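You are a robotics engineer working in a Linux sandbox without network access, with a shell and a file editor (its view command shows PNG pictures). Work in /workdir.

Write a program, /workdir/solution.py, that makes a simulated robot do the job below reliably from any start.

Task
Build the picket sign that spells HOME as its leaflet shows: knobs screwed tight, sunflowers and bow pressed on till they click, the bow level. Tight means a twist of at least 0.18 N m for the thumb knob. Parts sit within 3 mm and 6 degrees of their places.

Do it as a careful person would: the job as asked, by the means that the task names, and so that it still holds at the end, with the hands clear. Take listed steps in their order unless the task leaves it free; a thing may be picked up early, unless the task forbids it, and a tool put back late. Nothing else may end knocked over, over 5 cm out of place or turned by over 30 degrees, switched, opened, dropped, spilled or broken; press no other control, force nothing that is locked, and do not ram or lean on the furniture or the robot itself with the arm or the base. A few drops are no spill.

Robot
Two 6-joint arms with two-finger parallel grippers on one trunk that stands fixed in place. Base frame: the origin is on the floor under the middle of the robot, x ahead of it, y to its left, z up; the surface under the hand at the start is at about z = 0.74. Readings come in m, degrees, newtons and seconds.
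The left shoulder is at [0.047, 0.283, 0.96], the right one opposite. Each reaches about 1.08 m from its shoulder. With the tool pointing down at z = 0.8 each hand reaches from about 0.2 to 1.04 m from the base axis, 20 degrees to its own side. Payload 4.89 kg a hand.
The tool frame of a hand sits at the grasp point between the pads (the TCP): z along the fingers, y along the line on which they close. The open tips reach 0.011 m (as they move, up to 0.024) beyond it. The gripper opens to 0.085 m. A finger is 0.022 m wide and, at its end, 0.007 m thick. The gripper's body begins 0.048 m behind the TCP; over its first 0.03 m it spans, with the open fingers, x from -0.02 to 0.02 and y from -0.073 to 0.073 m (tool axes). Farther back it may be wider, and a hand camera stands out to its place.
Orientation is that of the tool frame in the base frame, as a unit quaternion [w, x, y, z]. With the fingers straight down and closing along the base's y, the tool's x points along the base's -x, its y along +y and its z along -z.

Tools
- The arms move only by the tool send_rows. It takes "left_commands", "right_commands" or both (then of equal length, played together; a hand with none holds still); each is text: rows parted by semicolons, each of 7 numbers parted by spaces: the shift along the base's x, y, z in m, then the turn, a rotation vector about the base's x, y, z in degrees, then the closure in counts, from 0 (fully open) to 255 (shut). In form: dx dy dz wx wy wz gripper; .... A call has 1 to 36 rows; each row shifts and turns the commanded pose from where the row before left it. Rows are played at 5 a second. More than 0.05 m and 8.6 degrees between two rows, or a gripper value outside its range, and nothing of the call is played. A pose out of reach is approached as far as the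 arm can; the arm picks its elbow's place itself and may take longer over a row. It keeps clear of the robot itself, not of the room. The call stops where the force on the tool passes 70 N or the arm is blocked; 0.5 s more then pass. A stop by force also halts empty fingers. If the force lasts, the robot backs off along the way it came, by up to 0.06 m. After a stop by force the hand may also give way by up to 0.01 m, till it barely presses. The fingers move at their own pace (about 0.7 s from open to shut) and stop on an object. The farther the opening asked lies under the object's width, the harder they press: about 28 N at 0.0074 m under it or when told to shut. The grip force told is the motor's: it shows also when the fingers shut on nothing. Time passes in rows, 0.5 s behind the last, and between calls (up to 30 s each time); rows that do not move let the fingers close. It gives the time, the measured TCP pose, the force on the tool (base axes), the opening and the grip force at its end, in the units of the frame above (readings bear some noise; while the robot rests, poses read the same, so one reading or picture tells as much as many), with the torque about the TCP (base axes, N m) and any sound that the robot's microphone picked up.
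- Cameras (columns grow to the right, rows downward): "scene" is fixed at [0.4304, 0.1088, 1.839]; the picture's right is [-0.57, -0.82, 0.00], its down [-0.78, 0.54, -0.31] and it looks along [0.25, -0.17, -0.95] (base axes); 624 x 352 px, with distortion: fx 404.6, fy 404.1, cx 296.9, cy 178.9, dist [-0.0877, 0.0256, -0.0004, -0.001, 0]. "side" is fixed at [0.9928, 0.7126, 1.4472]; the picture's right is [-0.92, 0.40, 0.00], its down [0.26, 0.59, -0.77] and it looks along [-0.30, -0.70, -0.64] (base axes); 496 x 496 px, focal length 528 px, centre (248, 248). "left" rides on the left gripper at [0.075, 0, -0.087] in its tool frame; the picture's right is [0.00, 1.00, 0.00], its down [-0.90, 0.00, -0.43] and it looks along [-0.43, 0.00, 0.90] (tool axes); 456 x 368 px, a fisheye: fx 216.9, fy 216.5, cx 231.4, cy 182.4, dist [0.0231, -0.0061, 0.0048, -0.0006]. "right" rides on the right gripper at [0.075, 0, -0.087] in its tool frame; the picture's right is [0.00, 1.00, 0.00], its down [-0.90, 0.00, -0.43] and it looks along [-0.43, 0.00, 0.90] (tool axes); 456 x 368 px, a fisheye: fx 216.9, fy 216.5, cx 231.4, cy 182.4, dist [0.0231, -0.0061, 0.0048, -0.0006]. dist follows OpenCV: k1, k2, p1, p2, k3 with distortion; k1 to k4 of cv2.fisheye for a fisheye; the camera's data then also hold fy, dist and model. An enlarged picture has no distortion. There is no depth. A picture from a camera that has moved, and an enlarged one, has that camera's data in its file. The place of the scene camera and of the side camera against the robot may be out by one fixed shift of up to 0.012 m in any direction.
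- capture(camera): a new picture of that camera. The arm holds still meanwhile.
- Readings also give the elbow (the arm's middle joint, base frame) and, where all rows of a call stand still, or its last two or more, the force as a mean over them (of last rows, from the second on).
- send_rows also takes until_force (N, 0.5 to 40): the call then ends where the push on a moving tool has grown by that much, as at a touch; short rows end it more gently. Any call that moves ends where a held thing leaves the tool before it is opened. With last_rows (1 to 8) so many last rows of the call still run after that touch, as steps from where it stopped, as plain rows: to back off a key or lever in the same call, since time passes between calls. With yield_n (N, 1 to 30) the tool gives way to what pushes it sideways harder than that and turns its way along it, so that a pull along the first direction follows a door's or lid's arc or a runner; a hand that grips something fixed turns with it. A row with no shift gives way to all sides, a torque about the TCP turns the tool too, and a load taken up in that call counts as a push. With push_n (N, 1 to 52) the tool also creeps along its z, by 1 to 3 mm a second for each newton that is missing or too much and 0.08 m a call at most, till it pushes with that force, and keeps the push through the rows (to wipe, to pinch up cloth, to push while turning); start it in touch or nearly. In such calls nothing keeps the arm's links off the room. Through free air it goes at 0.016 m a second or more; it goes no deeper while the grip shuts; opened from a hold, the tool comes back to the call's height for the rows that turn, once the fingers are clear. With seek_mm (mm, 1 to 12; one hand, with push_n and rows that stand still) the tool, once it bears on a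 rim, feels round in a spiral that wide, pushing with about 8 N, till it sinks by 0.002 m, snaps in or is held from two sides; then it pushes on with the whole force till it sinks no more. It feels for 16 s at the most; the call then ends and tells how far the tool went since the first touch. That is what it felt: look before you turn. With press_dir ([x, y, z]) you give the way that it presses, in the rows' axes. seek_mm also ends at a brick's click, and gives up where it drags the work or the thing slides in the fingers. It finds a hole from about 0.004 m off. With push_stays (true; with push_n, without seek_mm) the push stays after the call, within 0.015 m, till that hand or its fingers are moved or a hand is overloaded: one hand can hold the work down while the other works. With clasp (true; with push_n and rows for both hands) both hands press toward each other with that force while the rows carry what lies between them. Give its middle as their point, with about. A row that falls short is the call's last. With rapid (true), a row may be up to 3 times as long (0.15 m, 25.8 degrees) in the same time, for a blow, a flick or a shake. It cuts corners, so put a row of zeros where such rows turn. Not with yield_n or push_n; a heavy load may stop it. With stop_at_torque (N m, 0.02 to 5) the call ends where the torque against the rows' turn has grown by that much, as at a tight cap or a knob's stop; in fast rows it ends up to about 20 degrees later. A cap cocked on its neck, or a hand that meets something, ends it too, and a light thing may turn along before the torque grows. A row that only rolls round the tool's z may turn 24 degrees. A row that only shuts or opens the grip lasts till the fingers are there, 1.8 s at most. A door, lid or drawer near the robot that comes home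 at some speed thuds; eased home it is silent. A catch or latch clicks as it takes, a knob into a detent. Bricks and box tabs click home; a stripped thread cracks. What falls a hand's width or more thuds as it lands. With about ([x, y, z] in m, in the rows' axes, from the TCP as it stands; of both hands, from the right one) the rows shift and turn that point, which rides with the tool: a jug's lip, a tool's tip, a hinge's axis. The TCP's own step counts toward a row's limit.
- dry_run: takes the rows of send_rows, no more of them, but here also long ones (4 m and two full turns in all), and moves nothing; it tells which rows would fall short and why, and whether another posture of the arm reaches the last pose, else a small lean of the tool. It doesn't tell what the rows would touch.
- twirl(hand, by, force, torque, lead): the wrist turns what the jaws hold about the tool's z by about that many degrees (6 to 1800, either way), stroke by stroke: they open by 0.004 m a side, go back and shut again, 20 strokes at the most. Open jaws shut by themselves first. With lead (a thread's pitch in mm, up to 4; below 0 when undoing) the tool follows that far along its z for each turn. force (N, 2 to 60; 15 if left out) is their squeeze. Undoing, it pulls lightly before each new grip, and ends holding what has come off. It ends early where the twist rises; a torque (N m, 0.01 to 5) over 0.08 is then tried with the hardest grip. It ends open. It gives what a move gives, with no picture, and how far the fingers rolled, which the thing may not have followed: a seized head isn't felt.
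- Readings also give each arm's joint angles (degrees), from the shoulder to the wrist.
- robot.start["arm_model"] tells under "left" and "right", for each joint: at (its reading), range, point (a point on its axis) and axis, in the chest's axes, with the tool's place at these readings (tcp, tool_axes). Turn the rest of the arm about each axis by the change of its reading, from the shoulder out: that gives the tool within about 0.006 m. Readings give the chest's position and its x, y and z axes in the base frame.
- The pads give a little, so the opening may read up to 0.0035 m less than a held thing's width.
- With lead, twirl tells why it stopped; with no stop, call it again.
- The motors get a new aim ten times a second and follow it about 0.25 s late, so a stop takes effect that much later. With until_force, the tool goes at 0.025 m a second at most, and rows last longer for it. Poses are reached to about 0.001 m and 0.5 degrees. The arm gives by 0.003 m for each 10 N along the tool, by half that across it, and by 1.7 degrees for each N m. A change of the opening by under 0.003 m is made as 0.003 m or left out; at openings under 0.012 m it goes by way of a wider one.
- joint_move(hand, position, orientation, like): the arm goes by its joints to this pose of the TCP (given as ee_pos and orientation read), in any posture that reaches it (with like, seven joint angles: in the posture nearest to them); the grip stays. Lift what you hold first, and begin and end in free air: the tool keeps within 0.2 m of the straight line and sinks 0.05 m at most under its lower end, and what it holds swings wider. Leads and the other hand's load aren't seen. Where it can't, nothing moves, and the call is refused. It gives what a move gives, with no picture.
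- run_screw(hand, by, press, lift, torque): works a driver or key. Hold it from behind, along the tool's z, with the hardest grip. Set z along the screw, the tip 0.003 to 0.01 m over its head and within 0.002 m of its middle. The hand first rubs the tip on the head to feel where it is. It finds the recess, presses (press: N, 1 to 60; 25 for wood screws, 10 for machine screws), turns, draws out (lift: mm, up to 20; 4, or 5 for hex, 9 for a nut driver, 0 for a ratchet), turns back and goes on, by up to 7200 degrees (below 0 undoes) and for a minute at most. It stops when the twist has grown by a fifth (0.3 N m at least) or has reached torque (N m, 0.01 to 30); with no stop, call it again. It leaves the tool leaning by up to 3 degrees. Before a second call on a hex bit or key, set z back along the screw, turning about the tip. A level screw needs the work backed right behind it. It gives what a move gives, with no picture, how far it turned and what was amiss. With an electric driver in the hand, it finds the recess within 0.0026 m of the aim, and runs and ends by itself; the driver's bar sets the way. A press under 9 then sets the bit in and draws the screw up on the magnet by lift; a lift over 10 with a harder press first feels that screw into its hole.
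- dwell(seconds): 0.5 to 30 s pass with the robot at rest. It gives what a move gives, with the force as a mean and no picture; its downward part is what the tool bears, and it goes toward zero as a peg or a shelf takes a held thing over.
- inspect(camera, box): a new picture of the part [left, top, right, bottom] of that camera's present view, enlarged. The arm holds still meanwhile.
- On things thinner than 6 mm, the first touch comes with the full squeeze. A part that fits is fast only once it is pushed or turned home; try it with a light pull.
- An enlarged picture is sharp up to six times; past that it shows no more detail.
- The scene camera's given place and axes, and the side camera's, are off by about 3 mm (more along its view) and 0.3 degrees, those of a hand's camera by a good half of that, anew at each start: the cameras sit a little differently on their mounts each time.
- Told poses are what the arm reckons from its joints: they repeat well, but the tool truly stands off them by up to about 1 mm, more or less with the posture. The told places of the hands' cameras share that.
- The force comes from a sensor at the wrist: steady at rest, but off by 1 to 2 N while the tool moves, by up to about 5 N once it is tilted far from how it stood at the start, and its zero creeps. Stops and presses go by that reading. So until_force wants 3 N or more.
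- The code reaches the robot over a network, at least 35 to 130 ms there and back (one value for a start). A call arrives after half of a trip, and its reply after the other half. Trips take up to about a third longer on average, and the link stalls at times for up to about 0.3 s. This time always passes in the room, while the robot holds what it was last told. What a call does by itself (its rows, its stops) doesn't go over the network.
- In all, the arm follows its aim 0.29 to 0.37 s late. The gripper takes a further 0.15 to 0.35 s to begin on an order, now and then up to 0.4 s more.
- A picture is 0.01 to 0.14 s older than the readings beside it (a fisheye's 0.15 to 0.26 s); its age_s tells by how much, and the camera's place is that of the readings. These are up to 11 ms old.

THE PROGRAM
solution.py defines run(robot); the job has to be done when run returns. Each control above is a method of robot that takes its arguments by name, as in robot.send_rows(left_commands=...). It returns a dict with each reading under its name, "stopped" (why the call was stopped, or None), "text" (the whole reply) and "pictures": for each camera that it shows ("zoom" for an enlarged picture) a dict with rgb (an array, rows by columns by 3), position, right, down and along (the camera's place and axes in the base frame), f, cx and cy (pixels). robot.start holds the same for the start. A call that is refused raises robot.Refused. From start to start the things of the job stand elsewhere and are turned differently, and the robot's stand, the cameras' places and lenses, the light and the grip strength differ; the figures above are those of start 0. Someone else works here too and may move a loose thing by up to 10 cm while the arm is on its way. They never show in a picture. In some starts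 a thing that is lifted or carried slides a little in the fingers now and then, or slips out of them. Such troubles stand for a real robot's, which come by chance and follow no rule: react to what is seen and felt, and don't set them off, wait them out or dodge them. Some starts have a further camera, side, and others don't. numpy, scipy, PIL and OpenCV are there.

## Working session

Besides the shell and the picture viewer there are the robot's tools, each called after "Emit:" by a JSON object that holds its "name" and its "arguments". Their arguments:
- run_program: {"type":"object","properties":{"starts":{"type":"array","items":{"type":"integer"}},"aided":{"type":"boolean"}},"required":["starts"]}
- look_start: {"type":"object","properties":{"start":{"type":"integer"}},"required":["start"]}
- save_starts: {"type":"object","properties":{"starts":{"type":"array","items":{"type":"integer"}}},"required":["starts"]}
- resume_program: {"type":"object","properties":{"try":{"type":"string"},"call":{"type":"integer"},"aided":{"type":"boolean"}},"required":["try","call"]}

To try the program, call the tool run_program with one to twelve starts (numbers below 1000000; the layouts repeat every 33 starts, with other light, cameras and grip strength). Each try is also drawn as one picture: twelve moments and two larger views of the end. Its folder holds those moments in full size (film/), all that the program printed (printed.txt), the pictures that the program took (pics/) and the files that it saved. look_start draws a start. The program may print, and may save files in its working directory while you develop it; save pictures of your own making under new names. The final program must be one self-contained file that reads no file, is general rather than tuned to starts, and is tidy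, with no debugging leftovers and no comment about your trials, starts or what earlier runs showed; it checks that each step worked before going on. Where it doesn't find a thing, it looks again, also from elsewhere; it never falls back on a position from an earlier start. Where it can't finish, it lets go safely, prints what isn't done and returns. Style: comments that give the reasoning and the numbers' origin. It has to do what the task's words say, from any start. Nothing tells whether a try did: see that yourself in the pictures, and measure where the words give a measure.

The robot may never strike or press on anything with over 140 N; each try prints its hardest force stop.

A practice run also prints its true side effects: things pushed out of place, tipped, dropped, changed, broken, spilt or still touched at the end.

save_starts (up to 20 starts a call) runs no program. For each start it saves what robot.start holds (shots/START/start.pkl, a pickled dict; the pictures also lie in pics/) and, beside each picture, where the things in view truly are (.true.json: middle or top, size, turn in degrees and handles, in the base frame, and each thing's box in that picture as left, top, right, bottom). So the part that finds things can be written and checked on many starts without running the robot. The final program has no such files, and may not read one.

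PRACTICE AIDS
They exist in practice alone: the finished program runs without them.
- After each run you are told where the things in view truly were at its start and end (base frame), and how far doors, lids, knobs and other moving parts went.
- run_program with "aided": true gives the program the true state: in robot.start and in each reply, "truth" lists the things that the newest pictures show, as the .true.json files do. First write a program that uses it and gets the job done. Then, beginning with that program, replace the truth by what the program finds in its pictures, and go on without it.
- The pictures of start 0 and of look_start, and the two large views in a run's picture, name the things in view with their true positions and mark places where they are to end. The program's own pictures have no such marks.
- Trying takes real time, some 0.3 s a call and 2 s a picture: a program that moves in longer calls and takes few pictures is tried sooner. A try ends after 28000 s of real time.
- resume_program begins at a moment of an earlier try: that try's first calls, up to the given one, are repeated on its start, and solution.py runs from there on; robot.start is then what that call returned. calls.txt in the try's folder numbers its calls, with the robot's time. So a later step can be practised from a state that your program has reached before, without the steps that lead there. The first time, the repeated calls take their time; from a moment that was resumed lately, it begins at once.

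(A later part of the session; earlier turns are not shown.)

```bash
cd /workdir && cat src/30_fit.py src/40_survey.py
```

```text
# ---------------------------------------------------------------- pictures and pose fitting

def tip_reach(opening):
    """How far the finger tips stand beyond the TCP: they swing on 57 mm links, from 11 mm when
    open to 24 mm when shut."""
    return 0.0241 - 0.057 + np.sqrt(0.057 ** 2 - (opening / 2 - 0.0062) ** 2)


def gripper_solids(opening):
    """Pads, finger links and body in the tool frame."""
    y, tip = opening / 2 / MM, tip_reach(opening) / MM
    solids = [prism(oblong(-38, 38, -38, 38), -75, -130), prism(oblong(-20, 20, -38, 38), -48, -80)]
    for side in (1, -1):
        solids.append(prism(oblong(-11, 11, side * y, side * (y + 7)), tip - 38, tip))
        links = [(9, y + 7, tip - 5), (9, y + 14, tip - 8), (13, y + 2, tip - 38),
                 (14, y + 22, tip - 36), (14, y / 2 + 54, tip - 50), (20, y + 2, tip - 46),
                 (20, 8, -60), (20, 70, -65)]
        solids.append(Solid([np.array([s * a, side * b, c]) * MM
                             for a, b, c in links for s in (1, -1)]))
    return solids


class View:
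    """A hand camera's picture with the camera's corrected pose (x right, y down, z along)."""

    def __init__(self, picture, mount, opening, correction=np.eye(4)):
        axes = np.array([picture['right'], picture['down'], picture['along']], float).T
        self.told = frame(picture['position'], Rotation.from_matrix(axes).as_matrix())
        self.tool = self.told @ inverse(mount)
        self.camera = self.told @ correction
        self.focal = np.array([picture['f'], picture.get('fy', picture['f'])], float)
        self.centre = np.array([picture['cx'], picture['cy']], float) - 0.5  # told from the corner
        self.fisheye = picture['dist'] if picture.get('model') == 'fisheye' else None
        self.rgb = np.asarray(picture['rgb'], np.float32)
        self.gripper = [(solid, self.tool) for solid in gripper_solids(opening)]
        self.blurred = {}

    @property
    def eye(self):
        return self.camera[:3, 3]

    def local(self, points):
        return (np.asarray(points, float) - self.eye) @ self.camera[:3, :3]

    def project(self, points):
        local = self.local(points)
        if self.fisheye is None:
            return self.centre + self.focal * local[..., :2] / np.maximum(local[..., 2:], 1e-3)
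        off = np.linalg.norm(local[..., :2], axis=-1, keepdims=True) + 1e-12
        theta = np.arctan2(off, local[..., 2:])
        bent = theta * (1 + sum(k * theta ** (2 * i + 2) for i, k in enumerate(self.fisheye)))
        return self.centre + self.focal * local[..., :2] * bent / off

    def inside(self, pixels, border=2):
        size = np.array(self.rgb.shape[1::-1])
        return np.all((pixels > border) & (pixels < size - 1 - border), axis=-1)

    def colours(self, pixels, blur=0.7):
        """Colours at a 2-D array of pixel positions."""
        blur = max(0.7, round(blur * 2) / 2)
        if blur not in self.blurred:
            self.blurred[blur] = cv2.GaussianBlur(self.rgb, (0, 0), blur)
        return cv2.remap(self.blurred[blur], pixels.astype(np.float32), None, cv2.INTER_LINEAR,
                         borderMode=cv2.BORDER_REPLICATE)

    def blocked(self, points, bodies, reach=0.995, margin=MM):
        """Which sight lines to the points meet one of the (solid, pose) bodies."""
        hit = np.zeros(len(points), bool)
        rays = points - self.eye
        rays /= np.linalg.norm(rays, axis=1, keepdims=True)
        for solid, pose in bodies:
            near = np.linalg.norm(np.cross(rays, carry(pose, solid.middle) - self.eye), axis=1)
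            test = (near < solid.radius + 2 * abs(margin)) & ~hit
            if test.any():
                back = inverse(pose)
                hit[test] = solid.crossed(carry(back, self.eye), carry(back, points[test]),
                                          reach, margin)
        return hit


def along_loop(view, world, spacing):
    """Evenly spread points on a closed loop, with the loop's outward normals in the picture."""
    pixels = view.project(world)
    sides = np.roll(pixels, -1, 0) - pixels
    lengths = np.linalg.norm(sides, axis=1) + 1e-9
    ends = np.cumsum(lengths)
    count = int(np.clip(ends[-1] / spacing, 12, 160))
    at = (np.arange(count) + 0.5) * ends[-1] / count
    side = np.searchsorted(ends, at)
    share = (1 - (ends[side] - at) / lengths[side])[:, None]
    points = world[side] * (1 - share) + np.roll(world, -1, 0)[side] * share
    sense = np.sign(np.sum(pixels[:, 0] * sides[:, 1] - pixels[:, 1] * sides[:, 0]))
    return points, sense * sides[side][:, ::-1] * [1, -1] / lengths[side, None]


def contour(view, layer, pose, others):
    """Visible points of a layer's outline, with their normals."""
    points, normals = [], []
    for shape in layer.shapes:
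        if isinstance(shape, Solid):
            world = carry(pose, shape.corners)
            hull = cv2.convexHull(view.project(world).astype(np.float32), returnPoints=False)
            on, normal = along_loop(view, world[hull[:, 0]], 4)
            siblings = [(other, pose) for other in layer.shapes if other is not shape]
            free = ~view.blocked(on, siblings, 9, 0.2 * MM)
        else:
            on, normal = along_loop(view, carry(pose, shape), 4)
            free = np.full(len(on), (view.eye - on[0]) @ pose[:3, 2] > 0)
        points.append(on[free])
        normals.append(normal[free])
    points, normals = np.vstack(points), np.vstack(normals)
    seen = view.inside(view.project(points), 4) & (view.local(points)[:, 2] > 0.02)
    seen &= ~view.blocked(points, view.gripper, 9 if layer.shade is None else 0.995)
    seen &= ~view.blocked(points, others)
    seen &= ~view.blocked(points, [(solid, pose) for solid in layer.hidden_by], 0.995, 0)
    return points[seen], normals[seen]


def belonging(colours, inner, outer):
    """For each colour, the chance that it is the part's and not the surroundings', judged by
    histograms of the colours just inside and just outside the present outline."""
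    cells = np.minimum(np.sqrt(np.maximum(colours, 0)) * 1.5, 23).astype(int) @ [576, 24, 1]
    counts = []
    for chosen in (cells[:, inner], cells[:, outer]):
        count = np.bincount(chosen.ravel(), minlength=24 ** 3).reshape(24, 24, 24) / chosen.size
        counts.append(gaussian_filter(count, 0.6).ravel()[cells] + 1e-6)
    return counts[0] / (counts[0] + counts[1])


def find_edges(view, layer, points, normals, reach):
    """Search along each normal, up to reach metres, for the layer's edge.

    Returns the edges' offsets in metres and a weight that is 0 where there is no edge.
    """
    scale = view.focal[0] / view.local(points)[:, 2]
    step = max(1.0, float(np.median(scale)) * reach / 10)
    span = int(np.ceil(max(2.0, np.median(scale) * reach / step)))
    offsets = np.arange(-span - 5, span + 6)
    pixels = view.project(points)[:, None] + normals[:, None] * (offsets * step)[:, None]
    colours = view.colours(pixels, 0.6 * step)
    change = (colours[:, 2:] - colours[:, :-2]) / 2
    floor = 25 + (colours[:, 2:] + colours[:, :-2]).mean(2) / 2
    if layer.shade is None:
        strength = np.linalg.norm(change, axis=2) / np.sqrt(floor * 150)
        own = belonging(colours, offsets < -0.3 * span - 1, offsets > 0.3 * span + 1)
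        sums = np.cumsum(own, 1) / 4
        drop = 2 * sums[:, 4:-5] - sums[:, :-9] - sums[:, 9:] - own[:, 5:-4] / 4 + own[:, 9:] / 4
        fitting = np.clip(drop[:, :2 * span + 1], 0.03, 1)
    else:
        strength = np.maximum(0, -change @ layer.shade) / np.sqrt(floor * 150)
        fitting = 1.0
    before, here, after = (strength[:, 3 + i:4 + i + 2 * span] for i in range(3))
    nearness = np.exp(-0.5 * (offsets[5:-5] / span) ** 2)
    merit = np.sqrt(np.minimum(here, 0.25)) * fitting * nearness
    merit *= (here >= before) & (here > after) & (here > 0.012)
    rows, best = np.arange(len(points)), merit.argmax(1)
    low, top, high = before[rows, best], here[rows, best], after[rows, best]
    between = 0.5 * (high - low) / np.maximum(2 * top - low - high, 1e-6)
    found = (best - span + np.clip(between, -0.5, 0.5)) * step / scale
    return found, np.minimum(merit[rows, best] / nearness[best] / 0.2, 1) * (merit[rows, best] > 0)


def edge_equations(view, model, pose, reach, others):
    """Per outline point: its place, the direction in which a shift of it is seen, the shift
    that would bring it on the edge, and that edge's weight."""
    found = [(np.zeros((0, 3)), np.zeros((0, 3)), np.zeros(0), np.zeros(0))]
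    for layer in model.layers:
        if reach > layer.reach:
            continue
        points, normals = contour(view, layer, pose, others)
        if len(points) < 4:
            continue
        offsets, weights = find_edges(view, layer, points, normals, reach)
        local = view.local(points)
        slant = -(normals * local[:, :2]).sum(1) / local[:, 2]
        directions = np.c_[normals, slant] @ view.camera[:3, :3].T
        found.append((points, directions, offsets, weights * layer.weight))
    return [np.concatenate(column) for column in zip(*found)]


def robust(offsets, weights, reach):
    """Cauchy weights over the variance of one edge point (0.4 mm, as neighbours err alike)."""
    return weights / (1 + (offsets / (0.25 * reach)) ** 2) / max(0.4 * MM, 0.25 * reach) ** 2


class Fit:
    """A fitted pose; share is the part of the visible outline that lies on an edge."""

    def __init__(self, pose, share, count):
        self.pose, self.share, self.count = pose, share, count


def fit_pose(model, pose, views, reaches, spread, others=(), anchor=None, axes=None):
    """Move a model till its outlines lie on the pictures' edges.

    reaches are the search widths of the rounds, in mm. spread says how far the pose may be
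    expected to lie from the anchor (the first guess by default): mm along, then degrees about,
    the given axes (the anchor's own by default).
    """
    anchor = pose if anchor is None else anchor
    axes = np.kron(np.eye(2), anchor[:3, :3] if axes is None else axes)
    sigma = np.r_[np.array(spread[:3]) * MM, np.radians(spread[3:])]
    prior = axes @ np.diag(sigma ** -2) @ axes.T
    for reach in np.array(reaches) * MM:
        parts = [edge_equations(view, model, pose, reach, others) for view in views]
        points, directions, offsets, weights = (np.concatenate(c) for c in zip(*parts))
        if len(points) < 8:
            return Fit(pose, 0.0, 0)
        rows = np.c_[directions, np.cross(points - pose[:3, 3], directions)]
        away = np.r_[pose[:3, 3] - anchor[:3, 3],
                     np.radians(rotvec(pose[:3, :3] @ anchor[:3, :3].T))]
        step = np.zeros(6)
        for width in (2, 1, 1, 1):
            weighted = rows.T * robust(offsets - rows @ step, weights, reach * width)
            step = np.linalg.solve(weighted @ rows + prior, weighted @ offsets - prior @ away)
        pose = frame(pose[:3, 3] + step[:3], rot(np.degrees(step[3:])) @ pose[:3, :3])
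    close = np.exp(-0.5 * ((offsets - rows @ step) / (0.45 * reach)) ** 2)
    return Fit(pose, float(np.mean(close * np.minimum(2 * weights, 1))), len(points))


def fit_camera(model, pose, views, height):
    """How the camera truly sits on its mount, from views of one thing with the hand turned.

    The told mount errs by about 1.6 mm and 0.2 degrees. That error turns with the hand while the
    thing stays, so both can be solved for together. Only its upright part doesn't show that way;
    the thing's known height, good to the arm's own 0.5 mm, settles it.
    """
    error = np.zeros(6)
    prior = np.diag(np.r_[1, 1, 0.3 * MM, 1, 1, 1, [2 * MM] * 3, [0.003] * 3] ** -2)
    for reach in np.array([5, 4, 3, 2, 2, 1.5, 1, 1, 1]) * MM:
        parts = []
        for view in views:
            points, directions, offsets, weights = edge_equations(view, model, pose, reach, ())
            seen = directions @ view.camera[:3, :3]
            rows = np.c_[directions, np.cross(points - pose[:3, 3], directions),
                         -seen, -np.cross(view.local(points), seen)]
            parts.append((rows, offsets, weights))
        rows, offsets, weights = (np.concatenate(c) for c in zip(*parts))
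        step = np.zeros(12)
        for width in (2, 1, 1, 1):
            weighted = rows.T * robust(offsets - rows @ step, weights, reach * width) / 10
            away = np.r_[0, 0, pose[2, 3] - height, 0, 0, 0, error]
            step = np.linalg.solve(weighted @ rows + prior, weighted @ offsets - prior @ away)
        pose = frame(pose[:3, 3] + step[:3], rot(np.degrees(step[3:6])) @ pose[:3, :3])
        error += step[6:]
        correction = frame(error[:3], rot(np.degrees(error[3:])))
        for view in views:
            view.camera = view.told @ correction
    return correction, pose


# ---------------------------------------------------------------- finding things by colour

TABLE_Z = 0.74  # the told height of the surface
BOARD_Z = TABLE_Z + 0.009  # the kit lies on a 9 mm board
PLAN_Z = BOARD_Z + 0.014  # most parts have their top face within 3 mm of this height


def chroma(rgb):
    """Logarithms of red and of blue over green; the 6 keeps noise in the dark from looking gaudy."""
    logs = np.log(rgb + 6)
    return logs[..., 0] - logs[..., 1], logs[..., 2] - logs[..., 1]


def board_tint(view):
    """The board's chroma in a camera; all colours are judged against it, which undoes the cast.

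    It is the tan that lies right below the camera: farther out the floor has nearly the same.
    """
    steps = np.linspace(-0.15, 0.15, 60)
    below = np.stack(np.broadcast_arrays(view.eye[0] + steps[:, None], view.eye[1] + 2 * steps,
                                         BOARD_Z), -1)
    pixels = view.project(below)
    rgb = view.colours(pixels, 1)[view.inside(pixels)]
    red, blue = chroma(rgb)
    tan = (red > 0.05) & (red < 0.35) & (blue < -0.15) & (blue > -0.55) & (rgb[:, 1] > 70)
    lean = red + 0.57 * blue  # higher on the darker wood of the back and the rails
    tan &= lean < np.percentile(lean[tan], 20) + 0.05
    return np.median(red[tan]), np.median(blue[tan])


def paint(view, tint):
    """Per pixel: red and blue against the board's, and brightness against the board's."""
    rgb = cv2.GaussianBlur(view.rgb, (0, 0), 0.8)
    red, blue = chroma(rgb)
    red, blue, light = red - tint[0], blue - tint[1], rgb.mean(2)
    glaring = rgb.min(2) > 232  # clipped to a hueless white, which only paint and paper reach
    red[glaring], blue[glaring] = -0.15, 0.22
    board = (np.hypot(red, blue) < 0.07) & (light > 50)
    table = (np.hypot(red + 0.27, blue - 0.36) < 0.09) & (light > 60)
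    levels = np.r_[light[board], light[table] / 1.2]
    return np.dstack([red, blue, light / (np.median(levels) if len(levels) > 500 else 140)])


def colour_classes(colour):
    """Masks by colour. Against the board (0, 0, 1) the table is about (-0.27, 0.36, 1.2), paper and
    white paint (-0.15, 0.2, 1.5), green paint (-0.29, 0.1, 1.1), the back and rails (0.1, 0.06,
    0.7), black parts (-0.16, 0.3, 0.2 to 0.8 with their sheen) and petals (0.2, -0.7, 0.9)."""
    red, blue, light = np.moveaxis(colour, -1, 0)
    bluish = (blue - red > 0.535) & (blue > 0.25)
    greenish = (red < -0.17) & (blue + 1.3 * red <= -0.08) & ((blue > -0.03) | (red < -0.26))
    grey = (blue > 0.1) & (red < -0.05) & ~bluish & ~greenish
    return {
        'table': bluish & (light > 0.5),
        'board': (np.hypot(red, blue) < 0.09) & (light > 0.6),
        'white': grey & (light > 0.95),
        'paper': grey & (light > 0.95) & (blue - red < 0.48),
        'green': greenish & (light > 0.5),
        'leaf': greenish & (blue < 0.1) & (red < -0.33),
        'brown': (red + 0.57 * blue > 0.06) & (red > 0.025) & (blue < 0.2) & (light < 1.25),
        'black': (grey & (light < 0.85)) | ((light < 0.5) & (blue > 0.08) & (red < 0.05)),
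        'yellow': (blue < -0.2) & (red > -0.2),  # in sunlight the petals' red clips
        'red': (red > 0.12) & (blue > 0.12) & (red + blue > 0.36),
    }


class Plan:
    """A top view of a patch of the table, pieced together from pictures and sorted by colour.

    With a room, sight lines that meet the leaflet or pass the table's edge are left out.
    """

    def __init__(self, views, low, high, cell, height=PLAN_Z, room=None):
        self.low, self.cell, self.height = np.asarray(low, float), cell, height
        xs, ys = (np.arange(a, b, cell) for a, b in zip(low, high))
        points = np.stack(np.broadcast_arrays(xs[:, None], ys[None], height), -1)
        colour = np.zeros(points.shape, np.float32)
        best = np.full(points.shape[:2], 0.45)  # cosine of the flattest sight line still used
        for view in views:
            pixels = view.project(points)
            rays = view.eye - points
            steep = rays[..., 2] / np.linalg.norm(rays, axis=2)
            ground = points - rays * (height - TABLE_Z) / rays[..., 2:]
            coarse = ground[::3, ::3]
            hiding = view.gripper + (room.leaflet if room else [])
            hidden = view.blocked(coarse.reshape(-1, 3), hiding, 1, 3 * MM)
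            hidden = np.kron(hidden.reshape(coarse.shape[:2]), np.ones((3, 3), bool))
            use = view.inside(pixels) & ~hidden[:len(xs), :len(ys)] & (steep > best)
            if room:
                use &= within(room.table, ground, 0.003)
            if view.fisheye is not None:  # the lens's rim is dark
                use &= np.linalg.norm(pixels - view.centre, axis=2) < 0.97 * view.focal[0]
            colour[use] = cv2.remap(view.paint, pixels.astype(np.float32), None,
                                    cv2.INTER_LINEAR)[use]
            best[use] = steep[use]
        self.colour = colour  #DEV
        self.seen = best > 0.45
        self.masks = {name: mask & self.seen for name, mask in colour_classes(colour).items()}
        self.open = self.seen.copy()

    def cells(self, points):
        """OpenCV drawing coordinates of world points."""
        return np.round((np.asarray(points)[:, :2] - self.low) / self.cell)[:, ::-1].astype(np.int32)

    def world(self, cells):
        return np.asarray(cells, float).reshape(-1, 2)[:, ::-1] * self.cell + self.low

    def area(self, points, grow=0.0):
        """The mask of the points' convex hull, grown (or shrunk) by so many metres."""
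        mask = np.zeros(self.seen.shape, np.uint8)
        hull = cv2.convexHull(self.cells(points))
        cv2.fillConvexPoly(mask, hull, 1)
        cv2.polylines(mask, [hull], True, int(grow >= 0), max(1, int(2 * abs(grow) / self.cell)))
        return mask > 0

    def patches(self, mask, least, thinnest):
        """Outlines of a mask's patches of at least that area, largest first, less thin threads."""
        brush = np.ones((int(thinnest / self.cell) | 1,) * 2)
        mask = cv2.morphologyEx(mask.astype(np.uint8), cv2.MORPH_OPEN, brush)
        loops = cv2.findContours(mask, cv2.RETR_EXTERNAL, cv2.CHAIN_APPROX_SIMPLE)[0]
        return [self.world(loop) for loop in sorted(loops, key=cv2.contourArea, reverse=True)
                if cv2.contourArea(loop) * self.cell ** 2 > least]

    def search(self, kind, count):
        """The best matches of a kind's footprint: (score, place, heading), best first.

        The score is how much of the footprint has the kind's colours, less how much of a 7 mm
        band round it has them too. Each match is struck out, so nothing is found twice.
        """
        colours, corners, turns, least = FOOTPRINTS[kind]
        mask = (np.any([self.masks[name] for name in colours], 0) & self.open).astype(np.float32)
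        shape = outline(corners, 0)
        half = int((np.linalg.norm(shape, axis=1).max() + 0.012) / self.cell)
        score, turn_of = np.zeros(mask.shape), np.zeros(mask.shape)
        for turn in turns:
            body = np.zeros((2 * half + 1,) * 2, np.uint8)
            spots = (shape @ rot_z(turn).T)[:, 1::-1] / self.cell + half
            cv2.fillPoly(body, [np.round(spots * 8).astype(np.int32)], 1, shift=3)
            distance = cv2.distanceTransform(1 - body, cv2.DIST_L2, 3) * self.cell
            band = (distance > 0.002) & (distance < 0.009)
            response = cv2.filter2D(mask, -1, body / body.sum() - band / band.sum(),
                                    borderType=cv2.BORDER_CONSTANT)
            turn_of[response > score] = turn
            score = np.maximum(score, response)
        matches = []
        while len(matches) < count and score.max() > least:
            row, column = np.unravel_index(score.argmax(), score.shape)
            place = np.r_[self.world([column, row])[0], self.height]
            matches.append((score[row, column], place, turn_of[row, column]))
            footprint = carry(frame(place, rot_z(turn_of[row, column])), shape)
            self.open &= ~self.area(footprint, 0.004)
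            score[self.area(footprint, 0.4 * np.ptp(shape, axis=0)[:2].min())] = 0
        return matches


def disc(radius):
    return ring(radius, 0)[:, :2] / MM


# kind: colour classes, footprint in mm, turns to try and the least score. The large kinds come
# first, since their holes and shadows could pass for small parts.
FOOTPRINTS = {
    'back': (['brown'], oblong(-85, 85, -145, 145), range(-90, 90, 5), 0.45),
    'rail': (['brown'], RAIL_OUTLINE, range(-90, 90, 4), 0.45),
    'white picket': (['white'], PICKET_OUTLINE, range(0, 360, 5), 0.5),
    'green picket': (['green'], PICKET_OUTLINE, range(0, 360, 5), 0.5),
    'plaque': (['black', 'leaf', 'white', 'green'], PLATE_OUTLINE, range(0, 180, 10), 0.5),
    'sunflower': (['yellow'], disc(17), [0], 0.35),
    'bow': (['red'], oblong(-7, 7, -23, 23), range(0, 180, 10), 0.22),
    'knob': (['black'], disc(14), [0], 0.4),
}
KIT = {'back': 1, 'rail': 2, 'white picket': 2, 'green picket': 2, 'plaque': 4, 'sunflower': 4,
       'bow': 1, 'knob': 4}
TOPS = {'back': 2, 'rail': 6, 'white picket': 6, 'green picket': 6, 'plaque': 14, 'sunflower': 14,
        'bow': 14, 'knob': 14}  # how far (mm) a kind's origin usually lies under the plan
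REACHED = (0.2, -0.95), (1.35, 0.95)  # corners of the region that the two hands can look at


def rectangle_round(points):
    return cv2.boxPoints(cv2.minAreaRect(np.asarray(points, np.float32))).astype(float)


def within(polygon, points, margin=0.0):
    """Which points lie inside a convex polygon by at least the margin, seen from above."""
    sides = ConvexHull(polygon).equations
    return (np.asarray(points)[..., :2] @ sides[:, :2].T + sides[:, 2]).max(-1) < -margin


class Room:
    """The fixed things, from a plan at the table's height: table, board, leaflet and walls."""

    def __init__(self, views):
        self.plan = plan = Plan(views, *REACHED, 0.003, TABLE_Z)
        self.table, self.board, self.leaflet = None, None, []
        blue = plan.patches(plan.masks['table'], 0.003, 0.03)
        if not blue:
            return
        self.table = rectangle_round(np.vstack(blue))
        top = plan.area(self.table, -0.004)
        for wood in plan.patches((plan.masks['board'] | plan.masks['brown']) & top, 0.05, 0.015)[:1]:
            self.board = rectangle_round(wood)
            top[:plan.cells(self.board + 0.006)[:, 1].max()] = False
            for sheet in plan.patches(plan.masks['paper'] & top, 0.015, 0)[:1]:
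                self.leaflet = self.wedge_over(sheet)

    @staticmethod
    def wedge_over(sheet):
        """The leaflet is an A-frame behind the board; its foot is the near side of the paper."""
        hull = cv2.approxPolyDP(cv2.convexHull(sheet.astype(np.float32)), 0.008, True)[:, 0]
        sides = [(a, b) for a, b in zip(hull, np.roll(hull, -1, 0)) if abs(a[1] - b[1]) > 0.2]
        if not sides:
            return []
        right, left = sorted(min(sides, key=lambda side: side[0][0] + side[1][0]),
                             key=lambda corner: corner[1])
        across = left - right
        foot = frame(np.r_[(left + right) / 2, TABLE_Z],
                     rot_z(np.degrees(np.arctan2(-across[0], across[1]))))
        # It is an A3 sheet leaning back by 30 degrees; what wasn't seen of it may be on either side.
        half = 210 + abs(np.linalg.norm(across) / MM - 420) / 2
        return [(Solid(np.vstack([outline(oblong(0, 300, -half, half), 0),
                                  outline(oblong(130, 170, -half, half), 265)])), foot)]

    def bound(self, sense):
        """How far an arm's links may go to one side: to the table's edge, unless floor shows
        beyond it, as a wall may stand right there."""
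        if self.table is None:
            return 0.0
        edge = (self.table[:, 1] * sense).max()
        strip = self.plan.area([(x, (edge + y) * sense) for x in (0.4, 1.0) for y in (0.05, 0.15)])
        seen = np.count_nonzero(strip & self.plan.seen)
        floor = np.count_nonzero(strip & (self.plan.masks['board'] | self.plan.masks['brown']))
        return edge + (0.1 if floor > max(0.5 * seen, 200) else 0.0)
```

```bash
cd /workdir && cat src/50_arm.py src/55_grasp.py
```

```text
# ---------------------------------------------------------------- one arm with its camera

DOWN = np.diag([-1.0, 1.0, -1.0])  # fingers down, closing along y, camera on the robot's side
FULL_OPENING = 0.085
LINK_ROOM = 0.07  # the wrist's housing stands about 0.06 m out from the forearm's line


def lean_and_spin(axes):
    """A tool orientation as a lean (rotation vector) after a spin about the vertical."""
    lean = swing(-UP, axes[:, 2])
    return lean, heading(rot(lean).T @ axes @ DOWN)


class Arm:
    def __init__(self, robot, side):
        self.robot, self.side, self.sense = robot, side, 1 if side == 'left' else -1
        start = robot.start
        self.read(start)
        self.closure = 0
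        self.correction, self.tint = np.eye(4), None
        self.lens = start['pictures'][side]
        model = start['arm_model'][side]
        chest = frame(start['chest position'], np.array(start['chest axes']).T)
        self.base = carry(chest, model['point'][0])
        axes = chest[:3, :3] @ np.array(model['tool_axes']).T
        tool = frame(self.pose[:3, 3], Rotation.from_matrix(axes).as_matrix())
        self.mount = inverse(tool) @ View(self.lens, np.eye(4), self.opening).told
        # Till the room has been seen, no link goes farther out than the shoulder already stands.
        self.bound = self.sense * self.base[1] + LINK_ROOM

    def read(self, reply):
        w, x, y, z = reply[self.side + '_orientation']
        self.pose = frame(reply[self.side + '_ee_pos'], Rotation.from_quat([x, y, z, w]).as_matrix())
        self.force = np.array(reply.get(self.side + '_mean force', reply[self.side + '_ft_force']))
        self.torque = np.array(reply[self.side + '_ft_torque'])
        self.opening = reply[self.side + '_width']
        self.reply = reply
        note('   ', self.side[0], reply['time_s'], (self.pose[:3, 3] * 1000).round(1), 'f', self.force.round(1), 'tq', self.torque, 'w', self.opening, *[l[:170] for l in reply['text'].split('\n') if not l.startswith(('left_', 'right_', 'chest', 'time', 'left joints', 'right joints'))], level=2)  #DEV
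        return reply

    def posture(self, pose):
        """How far the arm is stretched (1 is straight), the last joint's turn, the arm's bearing,
        and how far out to its side the forearm's end stands.

        From the arm's model: 0.242 m from the wrist to the TCP, wrist links of 0.1 and 0.134 m,
        and 0.817 m of upper arm and forearm.
        """
        wrist = pose[:3, 3] - 0.242 * pose[:3, 2] - self.base
        aside = np.arcsin(min(1.0, 0.134 / np.hypot(*wrist[:2])))
        bearing = np.arctan2(wrist[1], wrist[0]) + self.sense * aside
        across = np.array([-np.sin(bearing), np.cos(bearing), 0.0])
        link = unit(np.cross(pose[:3, 2], across))
        span = wrist - 0.1 * link
        span -= across * (span @ across)
        return (np.linalg.norm(span) / 0.817, np.degrees(np.arctan2(-link @ pose[:3, 1], -link @ pose[:3, 0])),
                np.degrees(bearing), self.sense * (self.base[1] + span[1]) + LINK_ROOM)

    def reaches(self, pose):
        """Within reach, with the elbow still bent by 12 degrees, the wrist off its stops and the
        forearm off the wall."""
        stretch, twist, _, out = self.posture(pose)
        return 0.25 < stretch < 0.9945 and abs(twist) < 170 and out <= self.bound

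    def nearest(self, pose):
        """The pose, drawn in from the end of the arm's reach and from the wall as far as needed."""
        for _ in range(200):
            stretch, _, bearing, out = self.posture(pose)
            if stretch > 0.9945:
                pose = shifted(pose, -0.003 * rot_z(bearing)[:, 0])
            elif out > self.bound:
                pose = shifted(pose, [0, -0.003 * self.sense, 0])
            else:
                break
        return pose

    def path(self, start, goal, step=0.045):
        """Poses on the straight way, spinning the way round that the wrist's stops allow."""
        ends = []
        for pose in (start, goal):
            lean, spin = lean_and_spin(pose[:3, :3])
            _, twist, bearing, _ = self.posture(pose)
            ends.append(np.r_[pose[:3, 3], lean, spin + 360 * round((twist + bearing - spin) / 360)])
        change = ends[1] - ends[0]
        turn = np.linalg.norm(change[3:6]) + abs(change[6])
        count = int(np.ceil(max(np.linalg.norm(change[:3]) / step, turn / 8.2, 1e-6)))
        stations = ends[0] + change * np.linspace(0, 1, count + 1)[:, None]
        return [frame(s[:3], rot(s[3:6]) @ rot_z(s[6]) @ DOWN) for s in stations]

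    def play(self, rows, **options):
        """Send rows of six numbers with the present closure; returns why they stopped, if so."""
        for first in range(0, len(rows), 36):
            text = '; '.join(' '.join(f'{value:.5f}' for value in row) + f' {self.closure}'
                             for row in rows[first:first + 36])
            self.read(self.robot.send_rows(**{self.side + '_commands': text}, **options))
            if self.reply['stopped']:
                return self.reply['stopped']
        return None

    def move(self, *goals, step=0.045, rest=2, **options):
        """Go through poses; the still rows at the end let the arm and its pictures catch up."""
        rows = []
        for start, goal in zip((self.pose,) + goals, goals):
            poses = self.path(start, goal, step)
            rows += [np.r_[b[:3, 3] - a[:3, 3], rotvec(b[:3, :3] @ a[:3, :3].T)]
                     for a, b in zip(poses, poses[1:])]
        return self.play(rows + [np.zeros(6)] * rest, **options)

    def settle(self, goal):
        """Friction leaves the arm up to 0.6 mm off its aim, so repeat the move till it is close."""
        for _ in range(6):
            self.move(goal, rest=1)
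            if (np.linalg.norm((self.pose - goal)[:2, 3]) < 0.35 * MM
                    and np.linalg.norm(rotvec(self.pose[:3, :3] @ goal[:3, :3].T)) < 0.25):
                break

    def slide(self, shift, step=0.03, rest=0, **options):
        """Shift the commanded pose, so that a press keeps its force and the aim its correction."""
        count = max(1, int(np.ceil(np.linalg.norm(shift) / step)))
        row = np.r_[np.asarray(shift, float) / count, 0, 0, 0]
        return self.play([row] * count + [np.zeros(6)] * rest, **options)

    def aim_jaws(self, opening):
        self.closure = int(np.clip(round(255 * (1 - opening / FULL_OPENING)), 0, 255))

    def jaws(self, opening):
        self.aim_jaws(opening)
        self.play([np.zeros(6)] * 2)

    def picture(self, points=None):
        """A whole picture, or an enlarged one that takes in the points (six times at most)."""
        if points is None:
            shot = self.robot.capture(camera=self.side)['pictures'][self.side]
        else:
            whole = View(self.lens, self.mount, self.opening)
            whole.camera = self.pose @ self.mount
            size = np.array(whole.rgb.shape[1::-1])
            # Beyond 150 px from the middle an undistorted picture would get too coarse.
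            pixels = np.clip(whole.project(points), whole.centre - 150, whole.centre + 150)
            middle = (pixels.min(0) + pixels.max(0)) / 2
            half = max(np.ptp(pixels, axis=0).max() / 2, size[0] / 14)
            box = np.r_[np.maximum(middle - half, 0), np.minimum(middle + half, size - 1)]
            reply = self.robot.inspect(camera=self.side, box=[int(value) for value in box])
            shot = reply['pictures']['zoom']
        view = View(shot, self.mount, self.opening, self.correction)
        self.tint = self.tint or board_tint(view)
        view.paint = paint(view, self.tint)
        keep(self, shot, view)  #DEV
        return view


# ---------------------------------------------------------------- grasps

class Part:
    """A piece of the kit. A plaque's name is known only once it has been read."""

    def __init__(self, kind, pose):
        self.kind, self.name, self.pose = kind, kind, pose
        self.spot = (0, 0, 0)  # its place on the back in mm, once it is mounted
        self.failed = []  # grasps that didn't work

    @property
    def model(self):
        return MODELS[self.name]

    @property
    def bodies(self):
        return self.model.at(self.pose)

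    @property
    def middle(self):
        return carry(self.pose, self.model.middle)

    def surround(self, margin):
        """Points round the part, for framing a picture."""
        corners = carry(self.pose, self.model.corners)
        return np.vstack([corners + margin * way for way in np.vstack([np.eye(3), -np.eye(3)])])


class Grip:
    """How a kind is held, in mm and degrees.

    widths: the part's width for each spin of the jaws (0 closes along the part's y).
    middle, tips: the heights of the gripped faces' middle and of the finger tips.
    offsets: how far along the jaws' faces the grip may lie from the part's middle.
    pitch: how far the tool may lean about its closing line and still mount the part.
    entry: how far over its place the part first meets what it goes onto.
    """

    def __init__(self, widths, middle, tips, offsets, pitch, entry):
        self.widths, self.middle, self.tips = widths, middle, tips
        self.offsets, self.pitch, self.entry = offsets, pitch, entry * MM


EVERY_WAY = range(0, 360, 30)
PICKET_GRIP = Grip({0: 52, 180: 52}, 5, 2.2, (0, -20, 20, -40, 40), 20, PEG_TOP)
GRIPS = {
    'white picket': PICKET_GRIP,
    'green picket': PICKET_GRIP,
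    'rail': Grip({90: 26, 270: 26}, 5, 2.2, (0, -15, 15, -66, 66), 30, PEG_TOP - PLANK),
    'knob': Grip(dict.fromkeys(EVERY_WAY, 27.2), 10.5, 4, (0,), 0, PEG_TOP - 2 * PLANK),
    'sunflower': Grip(dict.fromkeys(EVERY_WAY, 37), 15, 7, (0,), 10, PEG_TOP - 2 * PLANK),
    'plaque': Grip({0: 50, 180: 50, 90: 56, 270: 56}, 9, 5, (0, -10, 10), 20, 7),
    'bow': Grip({90: 11.4, 270: 11.4, 0: 46, 180: 46}, 6, 2.2, (0,), 10, POST_TOP - POST_SHOULDER),
}


class Grasp:
    """One way to hold a part; tool is the tool's pose in the part's frame."""

    def __init__(self, grip, spin, pitch, offset):
        self.spin, self.pitch, self.offset = spin, pitch, offset
        self.width = grip.widths[spin] * MM
        self.cost = abs(pitch) / 10 + abs(offset) / 30
        axes = rot_z(spin) @ rot([0, pitch, 0]) @ DOWN
        # A leaning pad's corner, 11 mm from its middle, mustn't come lower than upright tips do.
        lean = np.radians(abs(pitch))
        depth = (grip.middle - grip.tips - 9 * np.sin(lean)) / np.cos(lean) * MM
        centre = rot_z(spin) @ [offset * MM, 0, grip.middle * MM]
        self.tool = frame(centre - axes[:, 2] * (tip_reach(self.width) - depth), axes)


@functools.lru_cache(maxsize=None)
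def hand_cloud(opening_mm):
    """Points on the fingers, the gripper's body, the camera and the wrist, in the tool frame."""
    solids = gripper_solids(opening_mm * MM) + [
        prism(oblong(20, 100, -25, 25), -76, -135), prism(oblong(-55, 55, -55, 55), -140, -300)]
    points = []
    for solid in solids:
        faces = ConvexHull(solid.corners).simplices
        for edge in {tuple(sorted(pair)) for face in faces for pair in itertools.combinations(face, 2)}:
            a, b = solid.corners[list(edge)]
            count = int(np.linalg.norm(a - b) / max(0.004, solid.radius / 5)) + 2
            points.append(np.linspace(a, b, count))
    return np.unique(np.vstack(points).round(5), axis=0)


def clearance(points, bodies, far=0.03):
    """The least distance from the points to the (solid, pose) bodies, up to far."""
    least = far
    for solid, pose in bodies:
        near = np.linalg.norm(points - carry(pose, solid.middle), axis=1) < solid.radius + least
        if near.any():
            least = min(least, solid.gap(carry(inverse(pose), points[near])).min())
    return least


def hand_at(pose, opening):
    return carry(pose, hand_cloud(round(opening / MM)))


def alike(pose, model):
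    """The poses in which a part looks the same as in this one."""
    return [pose @ frame(axes=rot_z(turn)) for turn in range(0, 360, model.period or 30)]


def lean_of(tool):
    return angle(tool[:3, 2], -UP)


class Carry:
    """A plan to bring a part somewhere: the arm, its grasp, how far the jaws open round the part,
    and the part's pose at the end."""

    def __init__(self, arm, grasp, opening, goal, cost):
        self.arm, self.grasp, self.opening, self.goal, self.cost = arm, grasp, opening, goal, cost
```

```bash
cd /workdir && cat src/60_scene.py
```

```text
# ---------------------------------------------------------------- what lies where

CARRY_Z = 0.865  # TCP height on the way: what is held passes 25 mm over the tallest part
WIDE = (12, 9, 6, 4, 3, 2, 2, 1.4, 1, 1)  # search widths (mm) from a rough guess
CLOSE = (3, 2, 1.4, 1, 1)  # and from a good one
FLAT = (15, 15, 6, 0.2, 0.2, 20)  # spreads of a part that lies flat
FREE = (15, 15, 15, 25, 25, 20)  # and of one that leans on something


class Unfinished(Exception):
    """The job can't go on; the text says why."""


def coverage(view, part, others=()):
    """The share of the part's place in a picture that has the part's colours."""
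    spread = np.random.default_rng(0)
    corners = part.model.solids[0].corners
    pairs = corners[spread.integers(len(corners), size=(400, 2))]
    share = spread.random((400, 1))
    points = pairs[:, 0] * share + pairs[:, 1] * (1 - share)
    points = carry(part.pose, 0.9 * points + 0.1 * corners.mean(0))
    pixels = view.project(points)
    seen = view.inside(pixels) & ~view.blocked(points, view.gripper + list(others))
    if np.count_nonzero(seen) < 20:
        return 0.0
    columns, rows = np.round(pixels[seen]).astype(int).T
    classes = colour_classes(view.paint[rows, columns])
    return float(np.any([classes[name] for name in FOOTPRINTS[part.kind][0]], 0).mean())


def face_colours(views, pose, height, half=24):
    """A plaque's face as the pictures show it, at a millimetre a cell."""
    steps = np.arange(-half, half + 1)
    points = carry(pose, np.stack(np.broadcast_arrays(steps[:, None], steps[None], height), -1) * MM)
    return np.mean([cv2.remap(view.paint, view.project(points).astype(np.float32), None,
                              cv2.INTER_LINEAR) for view in views], 0)


def read_plaque(views, pose):
    """Which plaque this is and which way is up: the name and the pose turned to match."""
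    turns = [pose @ frame(axes=rot_z(turn)) for turn in (0, 90, 180, 270)]
    leafy = colour_classes(face_colours(views, pose, 22))
    if np.mean(leafy['leaf'] | leafy['green']) > 0.25:
        # The post is bare wood, the only thing on the wreath that is redder than the board's shade.
        spot = frame((POST_X * MM, 0, 0))
        redness = [face_colours(views, turned @ spot, POST_SHOULDER, 4)[..., 0].mean()
                   for turned in turns]
        note('      wreath', np.array(redness))  #DEV
        return 'wreath', turns[int(np.argmax(redness))]
    scores = {}
    for letter, corners in LETTERS.items():
        stencil = np.zeros((43, 43), np.float32)
        cv2.fillPoly(stencil, [np.round((np.array(corners)[:, ::-1] + 21) * 2).astype(np.int32)], 1,
                     shift=1)
        for index, turned in enumerate(turns):
            face = face_colours(views, turned, 16)[..., 2]
            scores[letter, index] = cv2.matchTemplate(face, stencil, cv2.TM_CCOEFF_NORMED).max()
    letter, index = max(scores, key=scores.get)
    note('      letters', {l: round(float(max(v for k, v in scores.items() if k[0] == l)), 2) for l in LETTERS})  #DEV
    return (letter, turns[index]) if scores[letter, index] > 0.5 else ('plaque', pose)


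class Scene:
    """The robot's picture of the table, and the looking and travelling that keep it true."""

    def __init__(self, robot):
        self.robot = robot
        self.arms = [Arm(robot, 'left'), Arm(robot, 'right')]
        self.room, self.back = None, None
        self.loose, self.mounted = [], []
        self.held = None  # the part in a hand, with its pose in the tool frame

    def others(self, part=None):
        """The bodies of everything but this part."""
        parts = [self.back] + self.loose + self.mounted
        return [body for other in parts if other is not part for body in other.bodies]

    # ---- getting about

    @staticmethod
    def berth(arm):
        """Where an arm waits: drawn back, and as far to its side as the room allows."""
        return arm.nearest(frame([0.42, 0.52 * arm.sense, 1.02], DOWN))

    def park(self, arm):
        if np.linalg.norm((arm.pose - self.berth(arm))[:3, 3]) > 0.02:
            self.go(arm, self.berth(arm))

    def off_leaflet(self, arm, pose):
        points = hand_at(pose, arm.opening)
        if self.held:
            points = np.vstack([points, carry(pose @ self.held[1], self.held[0].model.corners)])
        return clearance(points, self.room.leaflet if self.room else [])

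    def standoff(self, arm, pose, margin=0.02):
        """A pose to look from: this one, drawn back till it is in reach and off the leaflet."""
        pose = arm.nearest(pose)
        for _ in range(40):
            if self.off_leaflet(arm, pose) > margin:
                break
            pose = arm.nearest(shifted(pose, -0.01 * self.room.leaflet[0][1][:3, 0]))
        return pose

    def go(self, arm, goal):
        """Up to the carrying height, across and down; round the leaflet's front if it is near."""
        start, end = (arm.nearest(shifted(pose, UP * max(0, CARRY_Z - pose[2, 3])))
                      for pose in (arm.pose, goal))
        route = [start, end]
        if min(self.off_leaflet(arm, pose) for pose in arm.path(start, end, 0.02)) < 0.012:
            foot = self.room.leaflet[0][1]
            # 0.13 m in front of the foot, the hand and its camera can spin freely.
            route[1:1] = [arm.nearest(shifted(pose, -foot[:3, 0] * max(
                0, carry(inverse(foot), pose[:3, 3])[0] + 0.13))) for pose in (start, end)]
        stopped = arm.move(*route, goal)
        if stopped:
            raise Unfinished(f'the {arm.side} arm met something on its way')

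    def travel(self, arm, goal):
        """Bring one arm to a pose, with the other one out of its way."""
        self.park(self.arms[arm is self.arms[0]])
        self.go(arm, goal)

    def arm_for(self, part):
        return self.arms[int(part.middle[1] < self.back.pose[1, 3])]

    # ---- finding the parts

    def sweep(self, x, spin):
        """Whole pictures from along the table, each arm taking its half."""
        views = []
        for arm in self.arms:
            own = []
            for out in np.array([0.08, 0.27, 0.46]) * arm.sense - 0.04:
                self.travel(arm, arm.nearest(frame([x, out, 1.03], rot_z(spin * arm.sense) @ DOWN)))
                own.append(arm.picture())
                if self.room is None:
                    arm.bound = max(arm.bound, Room(own).bound(arm.sense))
            views += own
        return views

    def survey(self):
        """Find the fixed things and all parts that aren't mounted yet."""
        views = []
        for attempt in range(3):
            # First from over the middle; then from the near edge, where the floor is no backdrop.
            near = self.room.table[:, 0].min() if self.room else 0.45
            views += self.sweep(*[(0.72, 90), (near + 0.05, 0), (near + 0.2, 0)][attempt])
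            if self.room is None:
                room = Room(views)
                if room.board is None or (not room.leaflet and attempt < 2):
                    continue
                self.room = room
            if self.take_stock(views):
                return
        if self.back is None:
            raise Unfinished("the sign's back wasn't found")

    def take_stock(self, views):
        """List the loose parts; tells whether the kit is complete."""
        plan = Plan(views, self.room.table.min(0), self.room.table.max(0), 0.002, room=self.room)
        for part in self.mounted + [self.back] * bool(self.mounted):
            plan.open &= ~plan.area(part.surround(0.004))
        self.loose, complete = [], True
        for kind, count in KIT.items():
            count -= sum(part.kind == kind for part in self.mounted) + (kind == 'back' and bool(self.mounted))
            matches = plan.search(kind, count) if count else []
            complete &= len(matches) == count
            note('  stock', kind, [(round(float(s), 2), (p[:2] * 1000).round().tolist(), float(h)) for s, p, h in matches])  #DEV
            for _, place, turn in matches:
                part = Part(kind, frame(place - UP * TOPS[kind] * MM, rot_z(turn)))
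                if kind == 'back':
                    self.back = part
                else:
                    self.loose.append(part)
        return complete

    def calibrate(self, arm):
        """Fit the camera's mount and the back's pose to views from all round the back."""
        views = []
        bearing = arm.posture(frame(self.back.middle, DOWN))[2]
        for spin, pitch in ((0, 0), (75, 0), (150, 0), (0, 20), (-75, 0), (-150, 0)):
            axes = rot_z(spin + bearing) @ rot([0, pitch, 0]) @ DOWN
            pose = frame(self.back.middle - 0.13 * axes[:, 2], axes)
            self.travel(arm, self.standoff(arm, pose))
            views.append(arm.picture(self.back.surround(0.01)))
        pose = fit_pose(BACK, self.back.pose, views, WIDE[:5], FLAT).pose
        arm.correction, pose = fit_camera(BACK, pose, views, BOARD_Z - PANEL.corners[:, 2].min())
        # The brass hanger marks the sign's top: it is yellower than the board on the other side.
        ends = alike(pose, BARE_PLAQUE)
        blues = [np.mean([view.paint[tuple(np.round(pixel[::-1]).astype(int))][1] for view in views
                          for pixel in view.project(carry(end, HANGER)) if view.inside(pixel)])
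                 for end in ends]
        self.back.pose = ends[int(np.argmin(blues))]
        note('calibrated', arm.side, arm.correction[:3, 3] * 1000, rotvec(arm.correction[:3, :3]), show(self.back.pose), np.array(blues), [round(fit_pose(BACK, pose, [v], (1,), (.01,) * 6).share, 2) for v in views])  #DEV

    def refind(self, part, view):
        """Search a wide picture for a part, which someone may have moved by up to 0.1 m."""
        half = 0.115 + part.model.radius
        plan = Plan([view], part.middle[:2] - half, part.middle[:2] + half, 0.0015, room=self.room)
        for other in [self.back] + self.loose + self.mounted:
            if other is not part and set(FOOTPRINTS[other.kind][0]) & set(FOOTPRINTS[part.kind][0]):
                plan.open &= ~plan.area(carry(other.pose, other.model.corners), 0.003)
        matches = plan.search(part.kind, 1)
        note('    refind', [(round(float(s), 2), ((p - part.middle)[:2] * 1000).round().tolist(), float(h)) for s, p, h in matches])  #DEV
        for _, place, turn in matches:
            part.name = part.kind
            part.pose = frame(place - UP * TOPS[part.kind] * MM, rot_z(turn))
        return bool(matches)

    def locate(self, part, arm=None):
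        """Measure a loose part's pose from three sides; gives the pictures, or None if it's gone."""
        arm = arm or self.arm_for(part)
        if arm.opening < 0.06:
            arm.aim_jaws(FULL_OPENING)
        self.travel(arm, self.standoff(arm, frame(part.middle + [0, 0, 0.16], DOWN)))
        wide = arm.picture()
        if not self.refind(part, wide):
            return None
        views, height = [wide], max(0.1, part.model.radius)
        for offset in ([-0.04, 0.06 * arm.sense, height], [0.04, -0.06 * arm.sense, height]):
            self.travel(arm, self.standoff(arm, frame(part.middle + offset, DOWN)))
            views.append(arm.picture(part.surround(0.012)))
        fit = self.best_pose(part, views)
        if part.kind == 'plaque':
            part.name, part.pose = read_plaque(views[1:], fit.pose)
            fit = self.best_pose(part, views, [part.pose])
        part.pose = fit.pose
        there = all(self.shows(view, part) for view in views[1:])
        note('  located', part.name, show(part.pose), 'share %.2f' % fit.share, 'views', views[0].number)  #DEV
        return views if there else None

    def shows(self, view, part):
        """Whether the part's colours and edges are where it is believed to be."""
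        others = self.others(part)
        covered = coverage(view, part, others)
        share = fit_pose(part.model, part.pose, [view], (1.4,), (0.1,) * 6, others).share
        note('      shows', view.number, 'covered %.2f share %.2f' % (covered, share))  #DEV
        return covered > 0.15 and share > 0.22

    def best_pose(self, part, views, guesses=None):
        """The part's pose: flat, unless a leaning one fits clearly better."""
        model, others = part.model, self.others(part)
        if guesses is None:
            guesses = [part.pose]
            if part.kind == 'plaque':  # nearly square, so the colour search may have it crosswise
                guesses.append(part.pose @ frame(axes=rot_z(90)))
        level = [frame(guess[:3, 3], rot(swing(guess[:3, 2], UP)) @ guess[:3, :3]) for guess in guesses]
        flat = max((fit_pose(model, guess, views, WIDE, FLAT, others) for guess in level),
                   key=lambda fit: fit.share)
        middle = frame(model.middle)
        lean = 40 if model.period == ROUND else 10
        guesses = guesses + [flat.pose @ middle @ frame(axes=rot(lean * way)) @ inverse(middle)
                             for way in np.vstack([np.eye(3)[:2], -np.eye(3)[:2]])
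                             if part.kind != 'rail' or way[0]]
        spread = FREE if part.kind != 'rail' else FREE[:4] + (0.5, 20)  # a rail's roll hardly shows
        free = max((fit_pose(model, guess, views, WIDE, spread, others) for guess in guesses),
                   key=lambda fit: fit.share)
        note('      flat %.2f' % flat.share, show(flat.pose), 'free %.2f' % free.share, show(free.pose))  #DEV
        return flat if free.share < flat.share + 0.05 or tilt(free.pose) < 1.5 else free
```

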